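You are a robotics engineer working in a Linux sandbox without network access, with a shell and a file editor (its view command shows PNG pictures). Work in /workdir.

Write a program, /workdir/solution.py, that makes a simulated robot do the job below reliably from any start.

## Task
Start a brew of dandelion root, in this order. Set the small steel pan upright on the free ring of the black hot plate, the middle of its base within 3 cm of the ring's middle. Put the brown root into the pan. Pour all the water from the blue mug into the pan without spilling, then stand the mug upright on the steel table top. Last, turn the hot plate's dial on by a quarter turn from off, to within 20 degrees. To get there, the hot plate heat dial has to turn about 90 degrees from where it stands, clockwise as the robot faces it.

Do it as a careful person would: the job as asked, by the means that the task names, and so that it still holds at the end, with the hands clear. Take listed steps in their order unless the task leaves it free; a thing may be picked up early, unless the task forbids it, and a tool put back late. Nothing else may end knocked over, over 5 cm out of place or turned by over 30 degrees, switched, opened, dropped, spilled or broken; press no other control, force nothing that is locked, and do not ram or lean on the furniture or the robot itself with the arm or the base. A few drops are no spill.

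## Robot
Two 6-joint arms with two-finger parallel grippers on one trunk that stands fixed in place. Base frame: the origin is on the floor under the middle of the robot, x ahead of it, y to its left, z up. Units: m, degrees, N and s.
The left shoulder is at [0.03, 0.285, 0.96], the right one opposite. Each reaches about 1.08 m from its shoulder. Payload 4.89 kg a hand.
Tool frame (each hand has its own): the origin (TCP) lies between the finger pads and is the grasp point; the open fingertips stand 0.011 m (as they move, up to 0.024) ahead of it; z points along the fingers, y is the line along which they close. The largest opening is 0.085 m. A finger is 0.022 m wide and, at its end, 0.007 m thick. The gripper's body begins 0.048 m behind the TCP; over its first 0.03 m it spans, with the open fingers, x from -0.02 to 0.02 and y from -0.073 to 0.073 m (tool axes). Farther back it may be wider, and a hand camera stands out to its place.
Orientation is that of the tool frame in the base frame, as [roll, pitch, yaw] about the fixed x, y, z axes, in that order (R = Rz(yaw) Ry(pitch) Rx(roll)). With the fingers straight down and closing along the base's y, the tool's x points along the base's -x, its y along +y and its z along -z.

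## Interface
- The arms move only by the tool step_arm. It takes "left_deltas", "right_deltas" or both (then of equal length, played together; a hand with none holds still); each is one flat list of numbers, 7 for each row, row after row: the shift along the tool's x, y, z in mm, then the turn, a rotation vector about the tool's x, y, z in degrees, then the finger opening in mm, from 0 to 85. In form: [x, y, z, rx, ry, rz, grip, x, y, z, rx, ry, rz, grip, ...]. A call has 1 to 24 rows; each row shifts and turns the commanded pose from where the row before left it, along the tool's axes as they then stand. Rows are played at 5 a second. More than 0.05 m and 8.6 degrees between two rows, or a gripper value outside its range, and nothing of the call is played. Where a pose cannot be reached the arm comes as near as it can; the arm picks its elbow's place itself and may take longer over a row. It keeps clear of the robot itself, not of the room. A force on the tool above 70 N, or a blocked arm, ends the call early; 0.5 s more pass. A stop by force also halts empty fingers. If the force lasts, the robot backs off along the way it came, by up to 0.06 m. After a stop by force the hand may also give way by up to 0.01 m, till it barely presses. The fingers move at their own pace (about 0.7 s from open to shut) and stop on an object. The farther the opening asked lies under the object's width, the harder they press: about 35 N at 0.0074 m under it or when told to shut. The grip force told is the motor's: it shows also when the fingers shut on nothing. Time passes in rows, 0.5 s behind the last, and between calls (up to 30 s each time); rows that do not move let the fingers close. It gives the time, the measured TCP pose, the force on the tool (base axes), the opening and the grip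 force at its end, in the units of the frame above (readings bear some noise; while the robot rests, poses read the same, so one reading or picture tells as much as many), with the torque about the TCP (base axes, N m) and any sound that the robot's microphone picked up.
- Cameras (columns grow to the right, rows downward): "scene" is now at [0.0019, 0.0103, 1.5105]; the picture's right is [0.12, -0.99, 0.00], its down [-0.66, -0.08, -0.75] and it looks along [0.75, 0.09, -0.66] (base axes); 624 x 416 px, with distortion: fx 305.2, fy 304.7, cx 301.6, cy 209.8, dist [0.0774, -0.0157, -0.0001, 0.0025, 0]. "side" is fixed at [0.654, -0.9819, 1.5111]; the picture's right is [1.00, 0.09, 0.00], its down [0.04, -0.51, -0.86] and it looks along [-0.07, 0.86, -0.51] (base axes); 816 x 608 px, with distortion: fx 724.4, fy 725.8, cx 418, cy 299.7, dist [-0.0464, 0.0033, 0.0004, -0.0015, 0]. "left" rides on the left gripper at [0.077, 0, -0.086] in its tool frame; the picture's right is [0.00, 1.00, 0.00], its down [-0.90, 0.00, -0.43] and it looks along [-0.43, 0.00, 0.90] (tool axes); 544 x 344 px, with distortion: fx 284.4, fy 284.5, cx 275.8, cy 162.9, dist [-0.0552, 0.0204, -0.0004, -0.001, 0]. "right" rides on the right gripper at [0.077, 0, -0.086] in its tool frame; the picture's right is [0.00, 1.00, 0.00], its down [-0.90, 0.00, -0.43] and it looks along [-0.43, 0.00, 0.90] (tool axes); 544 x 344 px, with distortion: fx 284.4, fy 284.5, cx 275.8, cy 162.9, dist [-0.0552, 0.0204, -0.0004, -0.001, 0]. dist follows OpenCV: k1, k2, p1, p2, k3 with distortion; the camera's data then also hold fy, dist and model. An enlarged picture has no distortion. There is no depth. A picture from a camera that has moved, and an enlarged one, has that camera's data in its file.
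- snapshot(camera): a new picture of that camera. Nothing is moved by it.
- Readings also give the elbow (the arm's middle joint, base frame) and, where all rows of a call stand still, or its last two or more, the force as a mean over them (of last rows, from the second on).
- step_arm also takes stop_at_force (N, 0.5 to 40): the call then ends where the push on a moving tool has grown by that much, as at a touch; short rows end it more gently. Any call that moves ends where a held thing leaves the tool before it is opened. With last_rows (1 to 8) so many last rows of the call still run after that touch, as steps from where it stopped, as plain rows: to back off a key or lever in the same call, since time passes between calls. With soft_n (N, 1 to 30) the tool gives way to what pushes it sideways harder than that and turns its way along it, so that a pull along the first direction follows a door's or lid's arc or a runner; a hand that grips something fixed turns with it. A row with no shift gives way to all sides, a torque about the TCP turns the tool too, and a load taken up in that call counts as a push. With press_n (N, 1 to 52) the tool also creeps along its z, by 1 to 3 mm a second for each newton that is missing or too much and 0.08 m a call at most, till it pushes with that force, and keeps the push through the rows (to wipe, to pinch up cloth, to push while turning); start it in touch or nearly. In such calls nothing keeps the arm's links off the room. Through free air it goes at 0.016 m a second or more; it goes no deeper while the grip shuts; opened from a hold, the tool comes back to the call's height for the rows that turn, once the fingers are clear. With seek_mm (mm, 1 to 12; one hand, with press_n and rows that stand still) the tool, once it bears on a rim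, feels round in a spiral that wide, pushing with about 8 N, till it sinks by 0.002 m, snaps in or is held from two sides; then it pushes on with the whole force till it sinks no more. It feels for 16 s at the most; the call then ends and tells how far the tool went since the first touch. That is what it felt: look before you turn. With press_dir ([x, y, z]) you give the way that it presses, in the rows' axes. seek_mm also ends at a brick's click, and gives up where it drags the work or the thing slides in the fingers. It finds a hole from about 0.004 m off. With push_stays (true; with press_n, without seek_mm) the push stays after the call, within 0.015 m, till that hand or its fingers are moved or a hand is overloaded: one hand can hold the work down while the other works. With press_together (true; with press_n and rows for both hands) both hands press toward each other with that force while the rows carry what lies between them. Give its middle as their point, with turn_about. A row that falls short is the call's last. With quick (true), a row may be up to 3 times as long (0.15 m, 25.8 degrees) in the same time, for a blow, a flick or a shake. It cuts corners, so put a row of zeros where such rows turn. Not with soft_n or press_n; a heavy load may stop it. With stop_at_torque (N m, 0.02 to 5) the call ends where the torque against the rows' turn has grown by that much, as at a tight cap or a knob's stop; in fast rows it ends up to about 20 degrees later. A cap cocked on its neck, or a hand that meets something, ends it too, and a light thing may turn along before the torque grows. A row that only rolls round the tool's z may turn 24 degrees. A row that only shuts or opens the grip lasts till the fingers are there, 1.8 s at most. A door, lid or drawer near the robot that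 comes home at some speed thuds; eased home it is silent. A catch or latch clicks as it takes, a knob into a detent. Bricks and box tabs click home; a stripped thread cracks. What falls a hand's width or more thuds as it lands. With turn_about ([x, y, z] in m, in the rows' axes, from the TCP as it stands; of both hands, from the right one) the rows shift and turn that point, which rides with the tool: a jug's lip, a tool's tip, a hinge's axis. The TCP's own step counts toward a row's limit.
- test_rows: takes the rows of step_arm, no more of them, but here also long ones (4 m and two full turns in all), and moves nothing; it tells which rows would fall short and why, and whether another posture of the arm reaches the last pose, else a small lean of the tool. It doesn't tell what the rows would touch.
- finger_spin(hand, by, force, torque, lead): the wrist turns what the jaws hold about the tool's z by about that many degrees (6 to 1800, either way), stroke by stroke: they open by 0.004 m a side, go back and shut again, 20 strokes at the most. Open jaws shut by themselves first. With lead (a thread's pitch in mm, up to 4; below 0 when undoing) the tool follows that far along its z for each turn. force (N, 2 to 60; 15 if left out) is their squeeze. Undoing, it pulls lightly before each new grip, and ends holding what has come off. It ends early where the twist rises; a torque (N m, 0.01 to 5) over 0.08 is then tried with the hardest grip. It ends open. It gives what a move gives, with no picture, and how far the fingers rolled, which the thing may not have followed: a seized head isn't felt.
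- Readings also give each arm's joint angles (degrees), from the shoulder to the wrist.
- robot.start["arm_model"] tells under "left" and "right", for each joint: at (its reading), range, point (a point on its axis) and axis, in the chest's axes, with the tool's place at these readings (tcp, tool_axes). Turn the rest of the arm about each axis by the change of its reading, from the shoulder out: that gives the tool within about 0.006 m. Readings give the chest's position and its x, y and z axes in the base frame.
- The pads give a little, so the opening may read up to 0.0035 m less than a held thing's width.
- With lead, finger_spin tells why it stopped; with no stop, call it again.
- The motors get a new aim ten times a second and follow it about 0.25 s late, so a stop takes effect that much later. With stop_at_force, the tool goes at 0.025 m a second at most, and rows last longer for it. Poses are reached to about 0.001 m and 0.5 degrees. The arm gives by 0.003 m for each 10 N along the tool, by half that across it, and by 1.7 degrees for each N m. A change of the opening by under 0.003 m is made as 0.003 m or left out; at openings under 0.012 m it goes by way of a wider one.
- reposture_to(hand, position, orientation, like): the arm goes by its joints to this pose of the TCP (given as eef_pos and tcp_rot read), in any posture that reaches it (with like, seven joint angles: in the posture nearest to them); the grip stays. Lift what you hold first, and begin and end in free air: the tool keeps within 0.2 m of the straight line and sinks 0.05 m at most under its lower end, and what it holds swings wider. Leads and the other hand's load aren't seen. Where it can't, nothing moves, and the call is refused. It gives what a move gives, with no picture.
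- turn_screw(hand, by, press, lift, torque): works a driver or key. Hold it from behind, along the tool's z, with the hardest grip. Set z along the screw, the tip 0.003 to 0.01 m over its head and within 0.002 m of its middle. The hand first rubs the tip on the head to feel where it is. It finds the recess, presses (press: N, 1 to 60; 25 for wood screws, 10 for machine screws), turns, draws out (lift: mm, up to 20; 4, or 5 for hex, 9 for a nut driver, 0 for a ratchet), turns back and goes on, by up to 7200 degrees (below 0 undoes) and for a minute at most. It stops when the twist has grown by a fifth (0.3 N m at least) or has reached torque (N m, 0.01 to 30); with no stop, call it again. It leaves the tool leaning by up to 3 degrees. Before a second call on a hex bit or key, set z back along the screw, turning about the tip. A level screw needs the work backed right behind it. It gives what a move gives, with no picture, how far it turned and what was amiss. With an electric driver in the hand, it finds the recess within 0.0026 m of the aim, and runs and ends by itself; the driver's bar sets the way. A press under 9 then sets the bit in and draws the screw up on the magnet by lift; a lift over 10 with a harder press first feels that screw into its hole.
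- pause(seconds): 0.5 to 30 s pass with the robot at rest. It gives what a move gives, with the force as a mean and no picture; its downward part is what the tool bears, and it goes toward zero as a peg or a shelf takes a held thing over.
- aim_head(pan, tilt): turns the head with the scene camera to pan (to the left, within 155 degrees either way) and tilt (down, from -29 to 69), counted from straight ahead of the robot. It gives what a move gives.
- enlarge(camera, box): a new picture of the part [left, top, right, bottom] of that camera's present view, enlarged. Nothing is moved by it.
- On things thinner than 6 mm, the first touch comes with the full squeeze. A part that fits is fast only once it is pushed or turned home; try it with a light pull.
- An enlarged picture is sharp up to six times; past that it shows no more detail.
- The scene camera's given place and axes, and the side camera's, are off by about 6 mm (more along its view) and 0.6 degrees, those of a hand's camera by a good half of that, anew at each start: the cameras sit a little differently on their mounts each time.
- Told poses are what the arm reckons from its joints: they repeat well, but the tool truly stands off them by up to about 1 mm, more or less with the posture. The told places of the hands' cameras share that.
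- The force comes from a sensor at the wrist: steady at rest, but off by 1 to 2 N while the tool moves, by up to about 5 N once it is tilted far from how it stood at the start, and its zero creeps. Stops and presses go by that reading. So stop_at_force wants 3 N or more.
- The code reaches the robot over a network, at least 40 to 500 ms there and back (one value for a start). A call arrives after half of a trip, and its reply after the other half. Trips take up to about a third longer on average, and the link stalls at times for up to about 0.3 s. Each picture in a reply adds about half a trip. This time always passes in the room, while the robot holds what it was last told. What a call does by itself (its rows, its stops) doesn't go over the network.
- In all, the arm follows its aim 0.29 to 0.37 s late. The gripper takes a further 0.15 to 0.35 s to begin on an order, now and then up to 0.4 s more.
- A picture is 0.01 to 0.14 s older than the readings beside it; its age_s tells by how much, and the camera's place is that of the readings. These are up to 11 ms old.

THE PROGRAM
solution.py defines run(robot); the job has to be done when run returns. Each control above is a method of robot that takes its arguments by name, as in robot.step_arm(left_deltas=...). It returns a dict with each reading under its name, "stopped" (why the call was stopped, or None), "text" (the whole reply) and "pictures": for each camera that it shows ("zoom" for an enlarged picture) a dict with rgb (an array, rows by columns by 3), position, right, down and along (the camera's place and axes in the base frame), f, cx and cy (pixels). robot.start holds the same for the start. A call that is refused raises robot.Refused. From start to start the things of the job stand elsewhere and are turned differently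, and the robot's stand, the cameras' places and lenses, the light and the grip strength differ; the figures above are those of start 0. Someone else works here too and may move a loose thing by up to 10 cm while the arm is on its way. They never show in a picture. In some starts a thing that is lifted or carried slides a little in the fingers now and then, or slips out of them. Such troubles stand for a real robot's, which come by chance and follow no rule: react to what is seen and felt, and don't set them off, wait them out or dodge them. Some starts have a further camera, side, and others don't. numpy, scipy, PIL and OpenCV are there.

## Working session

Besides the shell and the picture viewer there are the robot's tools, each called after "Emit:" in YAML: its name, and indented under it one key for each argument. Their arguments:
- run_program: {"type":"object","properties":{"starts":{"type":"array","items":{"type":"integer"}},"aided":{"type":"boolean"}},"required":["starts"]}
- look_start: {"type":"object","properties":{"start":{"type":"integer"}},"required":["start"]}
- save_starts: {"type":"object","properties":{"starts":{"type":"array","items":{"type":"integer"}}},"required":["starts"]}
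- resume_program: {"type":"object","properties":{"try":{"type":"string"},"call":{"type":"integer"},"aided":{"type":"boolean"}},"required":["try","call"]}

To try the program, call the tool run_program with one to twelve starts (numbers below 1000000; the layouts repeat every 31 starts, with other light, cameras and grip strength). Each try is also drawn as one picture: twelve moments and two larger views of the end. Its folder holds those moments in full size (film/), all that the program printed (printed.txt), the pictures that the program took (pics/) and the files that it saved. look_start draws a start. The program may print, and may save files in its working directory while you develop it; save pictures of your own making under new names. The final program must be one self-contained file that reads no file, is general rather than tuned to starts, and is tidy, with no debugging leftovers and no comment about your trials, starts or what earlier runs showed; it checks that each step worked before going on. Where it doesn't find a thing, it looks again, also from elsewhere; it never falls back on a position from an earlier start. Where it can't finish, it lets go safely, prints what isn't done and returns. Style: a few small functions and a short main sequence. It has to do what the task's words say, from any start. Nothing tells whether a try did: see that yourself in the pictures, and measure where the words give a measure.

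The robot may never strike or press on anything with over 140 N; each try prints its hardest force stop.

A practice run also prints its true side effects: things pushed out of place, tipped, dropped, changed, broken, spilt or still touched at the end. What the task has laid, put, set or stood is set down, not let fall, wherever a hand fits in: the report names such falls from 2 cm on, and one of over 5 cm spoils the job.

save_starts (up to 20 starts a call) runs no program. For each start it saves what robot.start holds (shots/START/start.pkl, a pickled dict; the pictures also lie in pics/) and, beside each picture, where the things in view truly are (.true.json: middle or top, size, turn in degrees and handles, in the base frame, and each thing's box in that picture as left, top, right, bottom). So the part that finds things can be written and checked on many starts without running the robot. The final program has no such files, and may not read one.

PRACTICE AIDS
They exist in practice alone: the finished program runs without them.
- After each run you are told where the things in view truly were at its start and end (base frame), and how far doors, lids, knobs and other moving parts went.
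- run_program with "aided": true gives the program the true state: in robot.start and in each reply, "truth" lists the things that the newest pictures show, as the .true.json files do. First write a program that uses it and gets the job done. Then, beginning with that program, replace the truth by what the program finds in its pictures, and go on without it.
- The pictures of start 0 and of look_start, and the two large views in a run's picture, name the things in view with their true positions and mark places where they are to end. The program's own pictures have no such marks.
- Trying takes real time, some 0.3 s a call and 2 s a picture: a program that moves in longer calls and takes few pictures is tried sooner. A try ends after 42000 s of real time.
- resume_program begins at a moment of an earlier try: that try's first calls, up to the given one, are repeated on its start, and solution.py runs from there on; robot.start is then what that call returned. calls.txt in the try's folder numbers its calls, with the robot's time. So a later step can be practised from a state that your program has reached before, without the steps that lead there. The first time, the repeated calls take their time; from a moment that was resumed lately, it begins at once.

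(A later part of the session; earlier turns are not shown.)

```bash
cd /workdir; ls -la . dev runs; cat dev/p_core.py
```

```text
.:
total 40
drwxr-xr-x  7 agent agent  4096 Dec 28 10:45 .
drwxr-xr-x 22 root  root   4096 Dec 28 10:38 ..
drwxr-xr-x  2 agent agent  4096 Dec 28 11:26 dev
drwxr-xr-x  2 agent agent  4096 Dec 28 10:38 pics
drwxr-xr-x  8 agent agent  4096 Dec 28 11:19 runs
drwxr-xr-x 42 agent agent  4096 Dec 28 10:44 shots
-rw-r--r--  1 agent agent 10730 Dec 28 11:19 solution.py
drwxr-xr-x  3 agent agent  4096 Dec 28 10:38 start0

dev:
total 404
drwxr-xr-x 2 agent agent   4096 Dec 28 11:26 .
drwxr-xr-x 7 agent agent   4096 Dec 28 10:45 ..
-rw-r--r-- 1 agent agent   2209 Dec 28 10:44 base.py
-rw-r--r-- 1 agent agent 115744 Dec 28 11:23 m1.jpg
-rw-r--r-- 1 agent agent 229131 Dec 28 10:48 m2.jpg
-rw-r--r-- 1 agent agent    807 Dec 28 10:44 mont.py
-rw-r--r-- 1 agent agent   9680 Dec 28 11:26 p_core.py
-rw-r--r-- 1 agent agent   2425 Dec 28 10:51 p_hand0.py
-rw-r--r-- 1 agent agent   6312 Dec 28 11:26 p_plan.py
-rw-r--r-- 1 agent agent   2047 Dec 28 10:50 t_feas.py
-rw-r--r-- 1 agent agent    541 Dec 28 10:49 t_ik.py
-rw-r--r-- 1 agent agent   1733 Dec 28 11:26 t_plan.py
-rw-r--r-- 1 agent agent    655 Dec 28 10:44 table.py
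-rw-r--r-- 1 agent agent   1121 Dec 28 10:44 table2.py
-rw-r--r-- 1 agent agent   1202 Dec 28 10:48 tools.py

runs:
total 32
drwxr-xr-x 8 agent agent 4096 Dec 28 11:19 .
drwxr-xr-x 7 agent agent 4096 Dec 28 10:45 ..
drwxr-xr-x 4 agent agent 4096 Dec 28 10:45 003_start0
drwxr-xr-x 4 agent agent 4096 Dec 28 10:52 004_start0
drwxr-xr-x 4 agent agent 4096 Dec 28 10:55 005_start0
drwxr-xr-x 4 agent agent 4096 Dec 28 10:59 006_start12
drwxr-xr-x 4 agent agent 4096 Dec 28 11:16 007_start12
drwxr-xr-x 4 agent agent 4096 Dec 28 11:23 008_start12
from collections import namedtuple
from itertools import product

import cv2
import numpy as np
from scipy.spatial.transform import Rotation

# ---------------------------------------------------------------- poses (4x4 matrices; m, degrees)


def shift(x=0.0, y=0.0, z=0.0):
    pose = np.eye(4)
    pose[:3, 3] = x, y, z
    return pose


def turn(x=0.0, y=0.0, z=0.0):
    pose = np.eye(4)
    pose[:3, :3] = Rotation.from_rotvec([x, y, z], degrees=True).as_matrix()
    return pose


def inv(pose):
    return np.linalg.inv(pose)


def carry(pose, points):
    """Points given in the frame `pose`, in the frame that `pose` is given in."""
    return np.asarray(points, float) @ pose[:3, :3].T + pose[:3, 3]


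def wrap(angle):
    return (angle + 180) % 360 - 180


def heading(pose):
    return np.degrees(np.arctan2(pose[1, 0], pose[0, 0]))


def aim(azimuth=0.0, lean=0.0):
    """Fingers down, leaning ahead by `lean` toward `azimuth`, the hand camera behind them."""
    return turn(z=azimuth) @ turn(y=180 - lean)


def gap(a, b):
    """Distance and angle between two poses."""
    cosine = (np.trace(a[:3, :3].T @ b[:3, :3]) - 1) / 2
    return np.linalg.norm(a[:3, 3] - b[:3, 3]), np.degrees(np.arccos(np.clip(cosine, -1, 1)))


def blend(a, b, parts):
    """The poses at these parts of the way from a to b."""
    parts = np.asarray(parts)[:, None]
    axis = Rotation.from_matrix(a[:3, :3].T @ b[:3, :3]).as_rotvec()
    poses = np.tile(np.eye(4), (len(parts), 1, 1))
    poses[:, :3, :3] = a[:3, :3] @ Rotation.from_rotvec(parts * axis).as_matrix()
    poses[:, :3, 3] = a[:3, 3] + parts * (b[:3, 3] - a[:3, 3])
    return poses


def between(path, step=0.04, twist=8.0):
    """The path after its first pose, filled in so that no step is longer than given."""
    filled = []
    for a, b in zip(path, path[1:]):
        count = int(max(1, *np.ceil(np.divide(gap(a, b), (step, twist)))))
        filled.extend(blend(a, b, np.arange(1, count + 1) / count))
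    return filled


def first(entry):
    return entry[0]


# ---------------------------------------------------------------- the workplace and its things

TABLE_Z, PLATE_Z = 0.9, 0.965
FURNITURE = [  # x, y, z spans from the floor under the ring's middle, x toward the wall
    ((-0.291, 0.31), (-1.5, 0.95), (0.0, TABLE_Z)),        # table and counter
    ((-0.188, 0.15), (-0.145, 0.145), (TABLE_Z, 0.93)),    # hot plate, whose front slopes
    ((-0.18, 0.15), (-0.143, 0.143), (0.93, PLATE_Z)),
    ((-0.21, -0.18), (-0.097, -0.063), (0.92, 0.954)),     # its dial
    ((-0.122, 0.195), (0.425, 0.875), (TABLE_Z, 1.175)),   # oven
    ((-0.143, -0.12), (0.45, 0.49), (0.975, 1.11)),        # its dials
    ((-0.172, -0.12), (0.53, 0.855), (1.125, 1.15)),       # its handle
    ((0.24, 0.33), (-0.5, 0.4), (1.05, 1.19)),             # sockets
    ((0.31, 0.6), (-2.0, 2.0), (0.0, 3.0)),                # wall
    ((-0.12, 0.17), (-0.7, -0.38), (TABLE_Z, 1.16))]       # kettle
TRUNK = [((-0.12, 0.1), (-0.1, 0.1), (0.0, 1.6)), ((-0.12, 0.18), (-0.56, 0.56), (0.0, 0.82)),
         ((-0.04, 0.16), (0.32, 0.52), (0.8, 1.03)), ((-0.04, 0.16), (-0.52, -0.32), (0.8, 1.03))]
DIAL = shift(-0.186, -0.08, 0.934) @ turn(y=12.7)  # its foot on the panel, x along its axis into the plate

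# A vessel's frame lies in the middle of its base, with x toward its handle.
Vessel = namedtuple("Vessel", "name wall rim height handle handle_radius")
PAN = Vessel("pan", 0.065, 0.070, 0.070, np.linspace((0.085, 0, 0.057), (0.206, 0, 0.087), 6), 0.015)
MUG = Vessel("mug", 0.039, 0.043, 0.080, np.array([(0.05, 0, 0.06), (0.065, 0, 0.052), (0.058, 0, 0.03)]), 0.011)


def block(frame, xs, ys, zs, rounding=0.0):
    """An obstacle: a box in `frame`, widened all round its z by `rounding`."""
    spans = np.array([xs, ys, zs], float)
    return inv(frame @ shift(*spans.mean(1))), np.ptp(spans, axis=1) / 2, rounding


def handle_blocks(vessel, pose):
    r = vessel.handle_radius
    return [block(pose, (x, x), (y, y), (z - r, z + r), r) for x, y, z in vessel.handle]


def vessel_blocks(vessel, pose):
    return [block(pose, (0, 0), (0, 0), (0, vessel.height), vessel.rim)] + handle_blocks(vessel, pose)


def circle(radius, z=0.0, count=8):
    angles = np.arange(count) * 2 * np.pi / count
    return np.c_[radius * np.cos(angles), radius * np.sin(angles), np.full(count, z)]


def vessel_balls(vessel, hold):
    """Balls round a vessel, in the frame of the tool that holds it at `hold`."""
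    body = np.r_[circle(vessel.rim - 0.01, 0.01), circle(vessel.rim - 0.01, vessel.height - 0.01)]
    radii = [0.012] * len(body) + [vessel.handle_radius] * len(vessel.handle)
    return np.c_[carry(inv(hold), np.r_[body, vessel.handle]), radii]


# ---------------------------------------------------------------- reach, room and routes

ARM_BASE = np.array([0.06, 0.42, 0.96])
UPPER_ARM, FOREARM, WRIST_ASIDE, WRIST_LINK, HAND_LENGTH = 0.425, 0.392, 0.134, 0.1, 0.242
JOINT_RANGE = np.array([[-165, -85, 14, -58, 18, -168], [165, 105, 156, 265, 162, 168]])
FINGER = [(0.017, 0.004, 0.011), (0.033, -0.022, 0.011), (0.045, -0.04, 0.011), (0.055, -0.064, 0.014)]
HAND_BALLS = np.array([(0, side * y, z, r) for y, z, r in FINGER for side in (1, -1)] + [  # x, y, z, radius
    (0, 0, -0.045, 0.021), (0, 0, -0.11, 0.04), (0, 0, -0.15, 0.042), (0, 0, -0.195, 0.046), (0, 0, -0.242, 0.06),
    (0.08, 0, -0.098, 0.024), (-0.043, 0, -0.088, 0.021), (-0.043, 0, -0.112, 0.021)])
NO_LOAD = np.zeros((0, 4))


def mirror(side):
    return np.array([1, 1 if side == "left" else -1, 1])


def posture(side, poses):
    """For tool poses: the joint angles with the elbow up (NaN out of reach), and balls round the links."""
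    tool_x, tool_z, tcp = (poses[:, :3, k] * mirror(side) for k in (0, 2, 3))
    wrist = tcp - HAND_LENGTH * tool_z - ARM_BASE
    with np.errstate(invalid="ignore"):
        pan = -np.arctan2(wrist[:, 1], wrist[:, 0]) - np.arcsin(WRIST_ASIDE / np.hypot(*wrist[:, :2].T))
        out, across = np.c_[np.cos(pan), -np.sin(pan), 0 * pan], np.c_[np.sin(pan), np.cos(pan), 0 * pan]
        link = np.cross(tool_z, across)
        link /= np.linalg.norm(link, axis=1, keepdims=True)
        knuckle = wrist - WRIST_LINK * link
        far, high = np.sum(knuckle * out, 1), knuckle[:, 2]
        bend = np.arccos((far ** 2 + high ** 2 - UPPER_ARM ** 2 - FOREARM ** 2) / (2 * UPPER_ARM * FOREARM))
    lift = np.arctan2(far, high) - np.arctan2(FOREARM * np.sin(bend), UPPER_ARM + FOREARM * np.cos(bend))
    pitch = lift + bend + np.arctan2(link[:, 2], np.sum(link * out, 1))
    swing = np.arccos(np.clip(-np.sum(tool_z * across, 1), -1, 1))
    roll = np.arctan2(np.sum(np.cross(link, tool_x) * tool_z, 1), -np.sum(link * tool_x, 1))
    elbow = UPPER_ARM * (out * np.sin(lift)[:, None] + np.outer(np.cos(lift), [0, 0, 1]))
    outer = knuckle + WRIST_ASIDE * across
    spots = [knuckle, elbow - WRIST_ASIDE * across] + [elbow + k * (outer - elbow) for k in np.linspace(0, 1, 6)]
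    links = (np.stack(spots, 1) + ARM_BASE) * mirror(side)
    return np.degrees(np.c_[pan, lift, bend, pitch, swing, roll]), links, [.06, .075, .07, .055, .05, .05, .05, .06]


def clearance(centres, radii, blocks):
    """The least room between any of the balls and any of the blocks."""
    least = 1.0
    for into_block, half, rounding in blocks:
        over = np.abs(carry(into_block, centres)) - half
        aside = np.linalg.norm(np.maximum(over[..., :2], 0), axis=-1) - rounding
        least = min(least, (np.hypot(np.maximum(aside, 0), np.maximum(over[..., 2], 0)) - radii).min())
    return least


def ease(side, path, blocks, load=NO_LOAD):
    """How well an arm can go along a path: below 0 not at all, at 1 with room to spare."""
    poses = np.array(path[:1] + between(path))
    joints, links, link_radii = posture(side, poses)
    if np.isnan(joints).any() or np.abs(np.diff(joints, axis=0, prepend=joints[:1])).max() > 45:
        return -9.0
    spare = min((joints - JOINT_RANGE[0]).min(), (JOINT_RANGE[1] - joints).min())
    balls = np.r_[HAND_BALLS, load]
    centres = np.einsum("nij,kj->nki", poses[:, :3, :3], balls[:, :3]) + poses[:, None, :3, 3]
    room = clearance(np.concatenate([centres, links], 1), np.r_[balls[:, 3], link_radii], blocks)
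    return min(spare / 20, room / 0.03, 1.0)


def lifted(pose, by):
    return shift(z=by) @ pose


def ways(side, start, goal):
    """Paths to choose from: straight, higher, drawn in toward the arm, and turning the other way round."""
    def via(pose, height, draw):
        toward = ((ARM_BASE * mirror(side)) - pose[:3, 3])[:2]
        return shift(*(draw * toward / np.linalg.norm(toward)), height - pose[2, 3]) @ pose

    yield [start, goal]
    for rise, draw_start, draw_goal in product((0, 0.04, 0.09, 0.16, 0.26), (0, 0.07, 0.16), (0, 0.07, 0.16)):
        height = max(start[2, 3], goal[2, 3]) + rise
        a, b = via(start, height, draw_start), via(goal, height, draw_goal)
        yield [start, a, b, goal]
        if gap(a, b)[1] > 100:
            middle = blend(a, b, [0.5])[0]
            middle[:3, :3] = turn(z=180)[:3, :3] @ middle[:3, :3]
            yield [start, a, middle, b, goal]


def route(side, start, goal, blocks, load=NO_LOAD):
    """The best way from start to goal, as (ease, path)."""
    def length(path):
        return sum(np.dot(gap(a, b), (1, 0.002)) for a, b in zip(path, path[1:]))

    enough = 0.9 * min(ease(side, [start], blocks, load), ease(side, [goal], blocks, load))
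    best = (-10.0, None)
    for path in sorted(ways(side, start, goal), key=length):
        best = max(best, (ease(side, path, blocks, load), path), key=first)
        if best[0] >= enough > 0:
            break
    return best
```

```bash
cd /workdir; cat dev/p_plan.py; echo ------; cat dev/t_plan.py; echo ------; cat dev/p_hand0.py; echo -----; cat dev/base.py dev/tools.py dev/mont.py dev/table2.py
```

```text
# ---------------------------------------------------------------- plans

HANG = 6.5      # a vessel that is pinched by its rim hangs this far off the line of the fingers
HOVER = 0.05    # the hand comes down on a thing from this far above its grasp
ROOT_SLOPE = 33  # the root is longer than the pan is wide, so it goes in aslant

Plan = namedtuple("Plan", "score grasp hold path")


def pinches(side, vessel, pose, blocks, leans):
    """The rim pinches within reach, as (ease, grasp, hold): the tool in the vessel's frame, standing and hanging."""
    found, blocks = [], blocks + handle_blocks(vessel, pose)
    for azimuth, wall, lean in product(range(0, 360, 15), (1, -1), leans):
        spot = turn(z=azimuth) @ shift(0, wall * vessel.wall, vessel.height - 0.022 + 0.00022 * lean)
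        tool = aim(0, lean) @ shift(z=-0.005)
        grasp, hold = spot @ tool, spot @ turn(x=-wall * HANG) @ tool
        score = ease(side, [pose @ grasp, lifted(pose @ hold, HOVER)], blocks)
        if score > 0:
            found.append((score - 0.003 * lean, grasp, hold))
    return found


def with_route(side, options, start_of, blocks, load_of):
    """Of the best few plans, the one that is best when the way to its path's beginning is counted too."""
    best = None
    for plan in sorted(options, key=first, reverse=True)[:25]:
        if best and best.score >= plan.score - 0.1:
            break
        score, way = route(side, start_of(plan), plan.path[0], blocks, load_of(plan))
        if score > 0 and (not best or min(score, plan.score) > best.score):
            best = plan._replace(score=min(score, plan.score))
    return best


def dial_pose(plate, angle, out=0.016, up=0.0):
    """The hand over the dial with its fingers on the round body, swung clockwise by `angle`."""
    return plate @ DIAL @ turn(x=angle) @ shift(-out, 0, up) @ aim(0, 15) @ shift(z=-0.014)


def plan_pan(side, plate, pan, blocks):
    """Pinch the pan and set it on the ring with its handle out of the way of the later steps."""
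    places = [plate @ shift(z=PLATE_Z) @ turn(z=a) for a in (-120, -90, -60, 45, 70, 95)]
    options = []
    for (score, grasp, hold), place in product(pinches(side, PAN, pan, blocks, (22, 34, 45)), places):
        path = [lifted(place @ hold, 0.03), place @ hold]
        score = min(score, ease(side, [path[1], lifted(path[1], HOVER)], blocks))
        options.append(Plan(score - gap(pan, place)[1] / 1000, grasp, hold, path))
    return with_route(side, options, lambda plan: lifted(pan @ plan.hold, 0.03), blocks,
                      lambda plan: vessel_balls(PAN, plan.hold))


def root_pose(pan, azimuth):
    """The root aslant in the pan, its x toward the lower end."""
    return pan @ turn(z=azimuth) @ shift(-0.001, 0, 0.047) @ turn(y=ROOT_SLOPE)


def plan_root(side, root, pan, blocks):
    """Grasp the root across, with the lean and tilt that keep the hand clear of the plate and the pan's wall."""
    wall = [block(pan @ shift(*spot), (0, 0), (0, 0), (0, PAN.height), 0.006) for spot in circle(0.068, count=24)]
    grasps = []
    for along, facing, lean, tilt in product((0.012, -0.012, -0.04, 0.045), (0, 180), (-20, 0, 20), (0, 8, -8, 15, -15)):
        tips = 0.0015 + 0.011 * abs(np.sin(np.radians(lean))) + 0.017 * abs(np.sin(np.radians(tilt)))
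        grasp = shift(along, 0, tips - 0.007) @ turn(x=tilt) @ aim(facing, lean) @ shift(z=-0.024)
        score = ease(side, [root @ grasp, root @ grasp @ shift(z=-HOVER)], blocks + vessel_blocks(PAN, pan))
        flip = turn(z=180 if along > 0.02 else 0)
        if score > 0:
            grasps.append((min(score, 0.3) - abs(tilt) / 120 - 0.1 * (abs(along) > 0.02), grasp, flip @ turn(x=-tilt) @ grasp))
    options = []
    for (score, grasp, hold), azimuth in product(sorted(grasps, key=first)[-12:], range(0, 360, 30)):
        laid = root_pose(pan, azimuth) @ hold
        path = [lifted(laid, 0.085), laid]
        room = ease(side, path, blocks + wall + handle_blocks(PAN, pan))
        if room > 0:
            options.append(Plan(0.3 + score + min(room, 0.6) - gap(root @ grasp, laid)[1] / 1500, grasp, hold, path))
    return with_route(side, options, lambda plan: lifted(root @ plan.grasp, 0.03), blocks + vessel_blocks(PAN, pan),
                      lambda plan: root_balls(plan.hold))


def root_balls(hold):
    return np.c_[carry(inv(hold), np.linspace((-0.06, 0, 0), (0.06, 0, 0), 5)), np.full(5, 0.008)]


def pour_pose(pan, azimuth, tilt):
    """The mug, x toward its lip, tilted toward `azimuth` with the lip as low over the pan as its wall allows."""
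    cos, sin = np.cos(np.radians(tilt)), np.sin(np.radians(tilt))
    rise = max(0.0, min(MUG.height * cos, 0.045 * cos / max(sin, 1e-3)))
    return pan @ turn(z=azimuth) @ shift(-0.025, 0, PAN.height + 0.016 + rise) @ turn(y=tilt) @ shift(-MUG.rim, 0, -MUG.height)


def plan_pour(side, mug, pan, blocks):
    """Pinch the mug and tip it over a part of its rim that is far from both the fingers and its handle."""
    def path_of(azimuth, at_lip, tilts):
        return [pour_pose(pan, azimuth, tilt) @ at_lip for tilt in tilts]

    around, scores, options = blocks + vessel_blocks(PAN, pan), {}, []
    for (score, grasp, hold), off in product(pinches(side, MUG, mug, around, (25, 38, 50)), (0, 30, -30, 55, -55)):
        lip = wrap(np.degrees(np.arctan2(grasp[1, 3], grasp[0, 3])) + 180 + off)
        at_lip = turn(z=-lip) @ hold
        key = tuple(at_lip.round(2).flat)
        if key not in scores:
            scores[key] = sorted(((ease(side, path_of(a, at_lip, (0, 45, 90, 125)), around), a)
                                  for a in range(0, 360, 15)), reverse=True)[:3]
        for pour_score, azimuth in scores[key]:
            if abs(lip) > 70 and pour_score > 0 and clearance(carry(pour_pose(pan, azimuth, 70), [(0, 0, 0.04)]), 0.05,
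                                                              handle_blocks(PAN, pan)) > 0:
                path = path_of(azimuth, at_lip, range(0, 126, 5))
                options.append(Plan(min(score, pour_score) - abs(off) / 300 - gap(mug @ hold, path[0])[1] / 1000,
                                    grasp, hold, path))
    return with_route(side, options, lambda plan: lifted(mug @ plan.hold, 0.025), around,
                      lambda plan: vessel_balls(MUG, plan.hold))
------
import sys,time; sys.path.insert(0,'/workdir/dev')
exec(open('/workdir/dev/p_core.py').read()+open('/workdir/dev/p_plan.py').read())
from table2 import truth
def layout(s):
    th=truth(s); dl=th['hot plate heat dial']; yaw=round(np.degrees(np.arctan2(-dl['axis'][1],-dl['axis'][0])))
    T=shift(*dl['centre'][:2])@turn(z=yaw)@shift(0.196,0.08)
    f=lambda t,dx,dy=0,z=0.9:shift(*t['centre'][:2],z)@turn(z=t['yaw'])@shift(dx,dy)
    return T,f(th['milk pan'],-0.075,0.003),f(th['enamel mug'],-0.016),f(th['dandelion root'],0,0,0.907)
def desc(T,P):
    P=inv(T)@P; y=P[:3,1]; az=np.degrees(np.arctan2(-y[0],y[1])); z=(turn(z=-az)@P)[:3,2]
    return 'az%4.0f ln%3.0f tl%3.0f'%(az,np.degrees(np.arctan2(z[0],-z[2])),np.degrees(np.arcsin(y[2])))
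if __name__=='__main__':
  for s in (range(31) if len(sys.argv)<2 else map(int,sys.argv[1:])):
    t0=time.time()
    T,pan,mug,root=layout(s); B=[block(T,*f) for f in FURNITURE]+[block(np.eye(4),*f) for f in TRUNK]
    side='left' if T[1,3]>0 else 'right'
    p=plan_pan(side,T,pan,B+vessel_blocks(MUG,mug)); line='%2d pan '%s
    if not p: print(line,'NONE'); continue
    on=p.path[-1]@inv(p.hold); line+='%.2f %s ->%4.0f'%(p.score,desc(T,pan@p.grasp),heading(inv(T)@on))
    r=plan_root(side,root,on,B+vessel_blocks(MUG,mug))
    line+=' | root '+('%.2f %s at %.3f > %s'%(r.score,desc(T,root@r.grasp),(r.grasp@shift(z=0.017))[0,3],desc(T,r.path[-1])) if r else 'NONE')
    m=plan_pour(side,mug,on,B)
    line+=' | mug '+('%.2f %s > %s'%(m.score,desc(T,mug@m.grasp),desc(T,m.path[0])) if m else 'NONE')
    line+=' | dial %.2f'%ease(side,[dial_pose(T,a) for a in(-45,0,45)],B[:1]+B[4:]+vessel_blocks(PAN,on)+vessel_blocks(MUG,mug))
    print(line,'%.0fs'%(time.time()-t0),flush=True)
------

class Hand:
    def __init__(self, robot, side):
        self.robot, self.side, self.grip = robot, side, 85.0
        self.read(robot.start)

    def read(self, reply):
        self.reply = reply
        self.pose = shift(*reply[self.side + "_eef_pos"])
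        self.pose[:3, :3] = Rotation.from_euler("xyz", reply[self.side + "_tcp_rot"], degrees=True).as_matrix()
        self.width = reply[self.side + "_grip_width"]
        self.force = np.array(reply[self.side + "_force"])

    def move(self, *poses, grip=None, step=0.04, twist=8.0, **options):
        self.grip = self.grip if grip is None else grip
        todo = between([self.pose, *poses], step, twist)
        while todo:
            rows, last = [], self.pose
            for pose in todo[:24]:
                delta = inv(last) @ pose
                rows += [*delta[:3, 3] * 1000, *Rotation.from_matrix(delta[:3, :3]).as_rotvec(degrees=True), self.grip]
                last = pose
            todo = todo[24:]
            self.read(self.robot.step_arm(**{self.side + "_deltas": [float(v) for v in rows]}, **options))
            self.log(last)
            if self.reply["stopped"]:
                return False
        return True
    def log(self,last):
        r=self.reply;h=self.side
        print('t',r['clock'],h[0],r[h+'_eef_pos'],'err',((self.pose-last)[:3,3]*1000).round(1),'%.1f'%gap(self.pose,last)[1],'F',r[h+'_force'],'T',r[h+'_torque'],'w',r[h+'_grip_width'],r[h+'_finger_force'],r['stopped'] or '',[l for l in r['text'].split('\n') if ':' not in l or 'sound' in l or 'micro' in l])
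    def squeeze(self,grip):
        self.grip=grip
        self.read(self.robot.step_arm(**{self.side + "_deltas": [0,0,0,0,0,0,grip]})); self.log(self.pose)
def zoom(robot,cam,c,P,rad):
    P=np.array(P)-c['position']; z=P@c['along']; u=np.array([P@c['right']/z*c['f']+c['cx'],P@c['down']/z*c['f']+c['cy']]); h=rad*c['f']/z
    H,W=c['rgb'].shape[:2]
    box=[max(0,u[0]-h*1.3),max(0,u[1]-h),min(W,u[0]+h*1.3),min(H,u[1]+h)]
    r=robot.enlarge(camera=cam,box=[int(b) for b in box])
    for t in r.get('truth',[]):
        if t['name'] in('milk pan','enamel mug','dandelion root','hot plate heat dial'): print('    ',t['name'],t['centre'],t.get('yaw'),t.get('tilt'),t.get('foot_top_z'),t.get('now'),{k:v for k,v in t.items() if k not in('name','centre','yaw','tilt','foot_top_z','now','size','handles','box','moves','axis','pivot','shut_open')})
    return r
-----
import numpy as np, cv2, pickle
from scipy.spatial.transform import Rotation as Rot

def pose_of(r, h):
    return np.array(r[h+'_eef_pos']), Rot.from_euler('xyz', r[h+'_tcp_rot'], degrees=True).as_matrix()
def Rz(a): return Rot.from_euler('z',a,degrees=True).as_matrix()
def Ry(a): return Rot.from_euler('y',a,degrees=True).as_matrix()
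def Rx(a): return Rot.from_euler('x',a,degrees=True).as_matrix()
DOWN=np.diag([-1.,1,-1])
def rows_to(p0,R0,p1,R1,grip,step=0.04,turn=7.5):
    rv=Rot.from_matrix(R0.T@R1).as_rotvec(degrees=True)
    n=int(max(1,np.ceil(np.linalg.norm(p1-p0)/step),np.ceil(np.linalg.norm(rv)/turn)))
    rows=[];R=R0
    for i in range(n):
        rows.append([*(R.T@(p1-p0)/n*1000),*(rv/n),grip]); R=R@Rot.from_rotvec(rv/n,degrees=True).as_matrix()
    return rows
class Bot:
    def __init__(s,robot): s.robot=robot; s.r=robot.start; s.grip={'left':85,'right':85}; s.n=0
    def go(s,h,p,R=None,grip=None,step=0.04,turn=7.5,**kw):
        if grip is not None: s.grip[h]=grip
        p0,R0=pose_of(s.r,h)
        if R is None: R=R0
        rows=rows_to(p0,R0,np.array(p,float),R,s.grip[h],step,turn)
        for i in range(0,len(rows),24):
            s.r=s.robot.step_arm(**{h+'_deltas':[float(x) for r in rows[i:i+24] for x in r]},**kw)
            if s.r['stopped']: print('stopped',s.r['stopped']); break
        q,Rq=pose_of(s.r,h)
        print(h,'at',q,'err',np.round((q-p)*1000,1),'ang %.1f'%np.degrees(Rot.from_matrix(Rq.T@R).magnitude()),'F',s.r[h+'_force'],'T',s.r[h+'_torque'],'w',s.r[h+'_grip_width'],s.r[h+'_finger_force'],s.r[h+'_joint angles'],'t',s.r['clock'])
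        return s.r
def project(c,P):
    P=np.atleast_2d(P)-c['position']; z=P@c['along']; x=P@c['right']/z; y=P@c['down']/z
    if 'dist' in c:
        k1,k2,p1,p2,k3=c['dist']; r2=x*x+y*y; k=1+k1*r2+k2*r2*r2
        x,y=x*k+2*p1*x*y+p2*(r2+2*x*x),y*k+p1*(r2+2*y*y)+2*p2*x*y
    return np.c_[c['f']*x+c['cx'],c.get('fy',c['f'])*y+c['cy']]
def zoom(robot,cam,c,P,rad):
    u=project(c,P)[0]; h=rad*c['f']/((np.array(P)-c['position'])@c['along'])
    H,W=c['rgb'].shape[:2]
    box=[max(0,u[0]-h*1.3),max(0,u[1]-h),min(W,u[0]+h*1.3),min(H,u[1]+h)]
    return robot.enlarge(camera=cam,box=[int(b) for b in box])
import sys,json,cv2,numpy as np
sys.path.insert(0,'/workdir/dev')
from base import project
from mont import mont
def load(png):
    c=json.load(open(png[:-4]+'.json')); c={k:(np.array(v) if isinstance(v,list) else v) for k,v in c.items()}
    c['rgb']=cv2.imread(png)[:,:,::-1].copy(); return c
def plane(c,o,a,b,na,nb,res,grid=0.01,major=5):
    o,a,b=map(np.array,(o,a,b))
    A,B=np.meshgrid(np.arange(*na,res),np.arange(*nb,res))
    uv=project(c,(o+A[...,None]*a+B[...,None]*b).reshape(-1,3)).reshape(*A.shape,2).astype('f4')
    im=cv2.remap(c['rgb'][:,:,::-1],uv[...,0],uv[...,1],cv2.INTER_CUBIC)
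    ov=im.copy()
    for k in range(int(np.ceil(na[0]/grid)),int(na[1]/grid)+1):
        x=int(round((k*grid-na[0])/res)); cv2.line(ov,(x,0),(x,9999),(0,255,255) if k%major==0 else (0,160,0),1)
        if k%major==0: cv2.putText(im,'%g'%round(k*grid*1000),(x+2,42),0,0.45,(0,0,255),1)
    for k in range(int(np.ceil(nb[0]/grid)),int(nb[1]/grid)+1):
        y=int(round((k*grid-nb[0])/res)); cv2.line(ov,(0,y),(9999,y),(0,255,255) if k%major==0 else (0,160,0),1)
        if k%major==0: cv2.putText(im,'%g'%round(k*grid*1000),(2,y-2),0,0.45,(0,0,255),1)
    return cv2.addWeighted(im,0.75,ov,0.25,0)
import sys,cv2,numpy as np
def mont(files,out,cols,scale=1.0,labels=None):
    ims=[cv2.imread(f) if isinstance(f,str) else f for f in files]
    h=max(i.shape[0] for i in ims); w=max(i.shape[1] for i in ims)
    rows=(len(ims)+cols-1)//cols
    M=np.zeros((rows*h,cols*w,3),np.uint8)
    for k,i in enumerate(ims):
        i=i.copy()
        if labels: cv2.putText(i,str(labels[k]),(5,22),0,0.7,(0,255,255),2)
        M[k//cols*h:k//cols*h+i.shape[0],k%cols*w:k%cols*w+i.shape[1]]=i
    if scale!=1: M=cv2.resize(M,None,fx=scale,fy=scale,interpolation=cv2.INTER_AREA if scale<1 else cv2.INTER_CUBIC)
    cv2.imwrite(out,M)
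if __name__=='__main__':
    mont(sys.argv[4:],sys.argv[1],int(sys.argv[2]),float(sys.argv[3]),[f.split('/')[-1][:-4] if 'shots' not in f else f.split('/')[1] for f in sys.argv[4:]])
import json,glob,pickle,os,numpy as np
def truth(s):
    th={}
    for f in glob.glob(f'shots/{s}/pics/*.true.json'):
        for t in json.load(open(f))['things']: th[t['name']]=t
    return th
if __name__=='__main__':
  names=set()
  for s in range(0,400):
    if not os.path.exists(f'shots/{s}'): continue
    th=truth(s); names|=set(th)
    d=pickle.load(open(f'shots/{s}/start.pkl','rb'))
    dl=th['hot plate heat dial']; ax=np.array(dl['axis'][:2]); ax=-ax/np.linalg.norm(ax); yaw=np.degrees(np.arctan2(ax[1],ax[0]))
    R=np.array([[ax[0],ax[1]],[-ax[1],ax[0]]]); o=np.array(dl['centre'][:2])
    f=lambda t:'(%.3f %.3f %4.0f)'%(*(R@(np.array(t['centre'][:2])-o)),(t['yaw']-yaw+180)%360-180)
    g=lambda t:'(%.2f %.2f)'%(*t['centre'][:2],)
    print('%2d'%s,len(d['pictures']),'yaw %4.0f'%yaw,'dial',g(dl),'%.3f'%dl['centre'][2],dl['now'],'| pan',f(th['milk pan']),'root',f(th['dandelion root']),'mug',f(th['enamel mug']),'| abs pan',g(th['milk pan']),'root',g(th['dandelion root']),'mug',g(th['enamel mug']), th['enamel mug']['size'][0],th['milk pan']['size'][0],th['dandelion root']['size'][0])
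  print(names)
```

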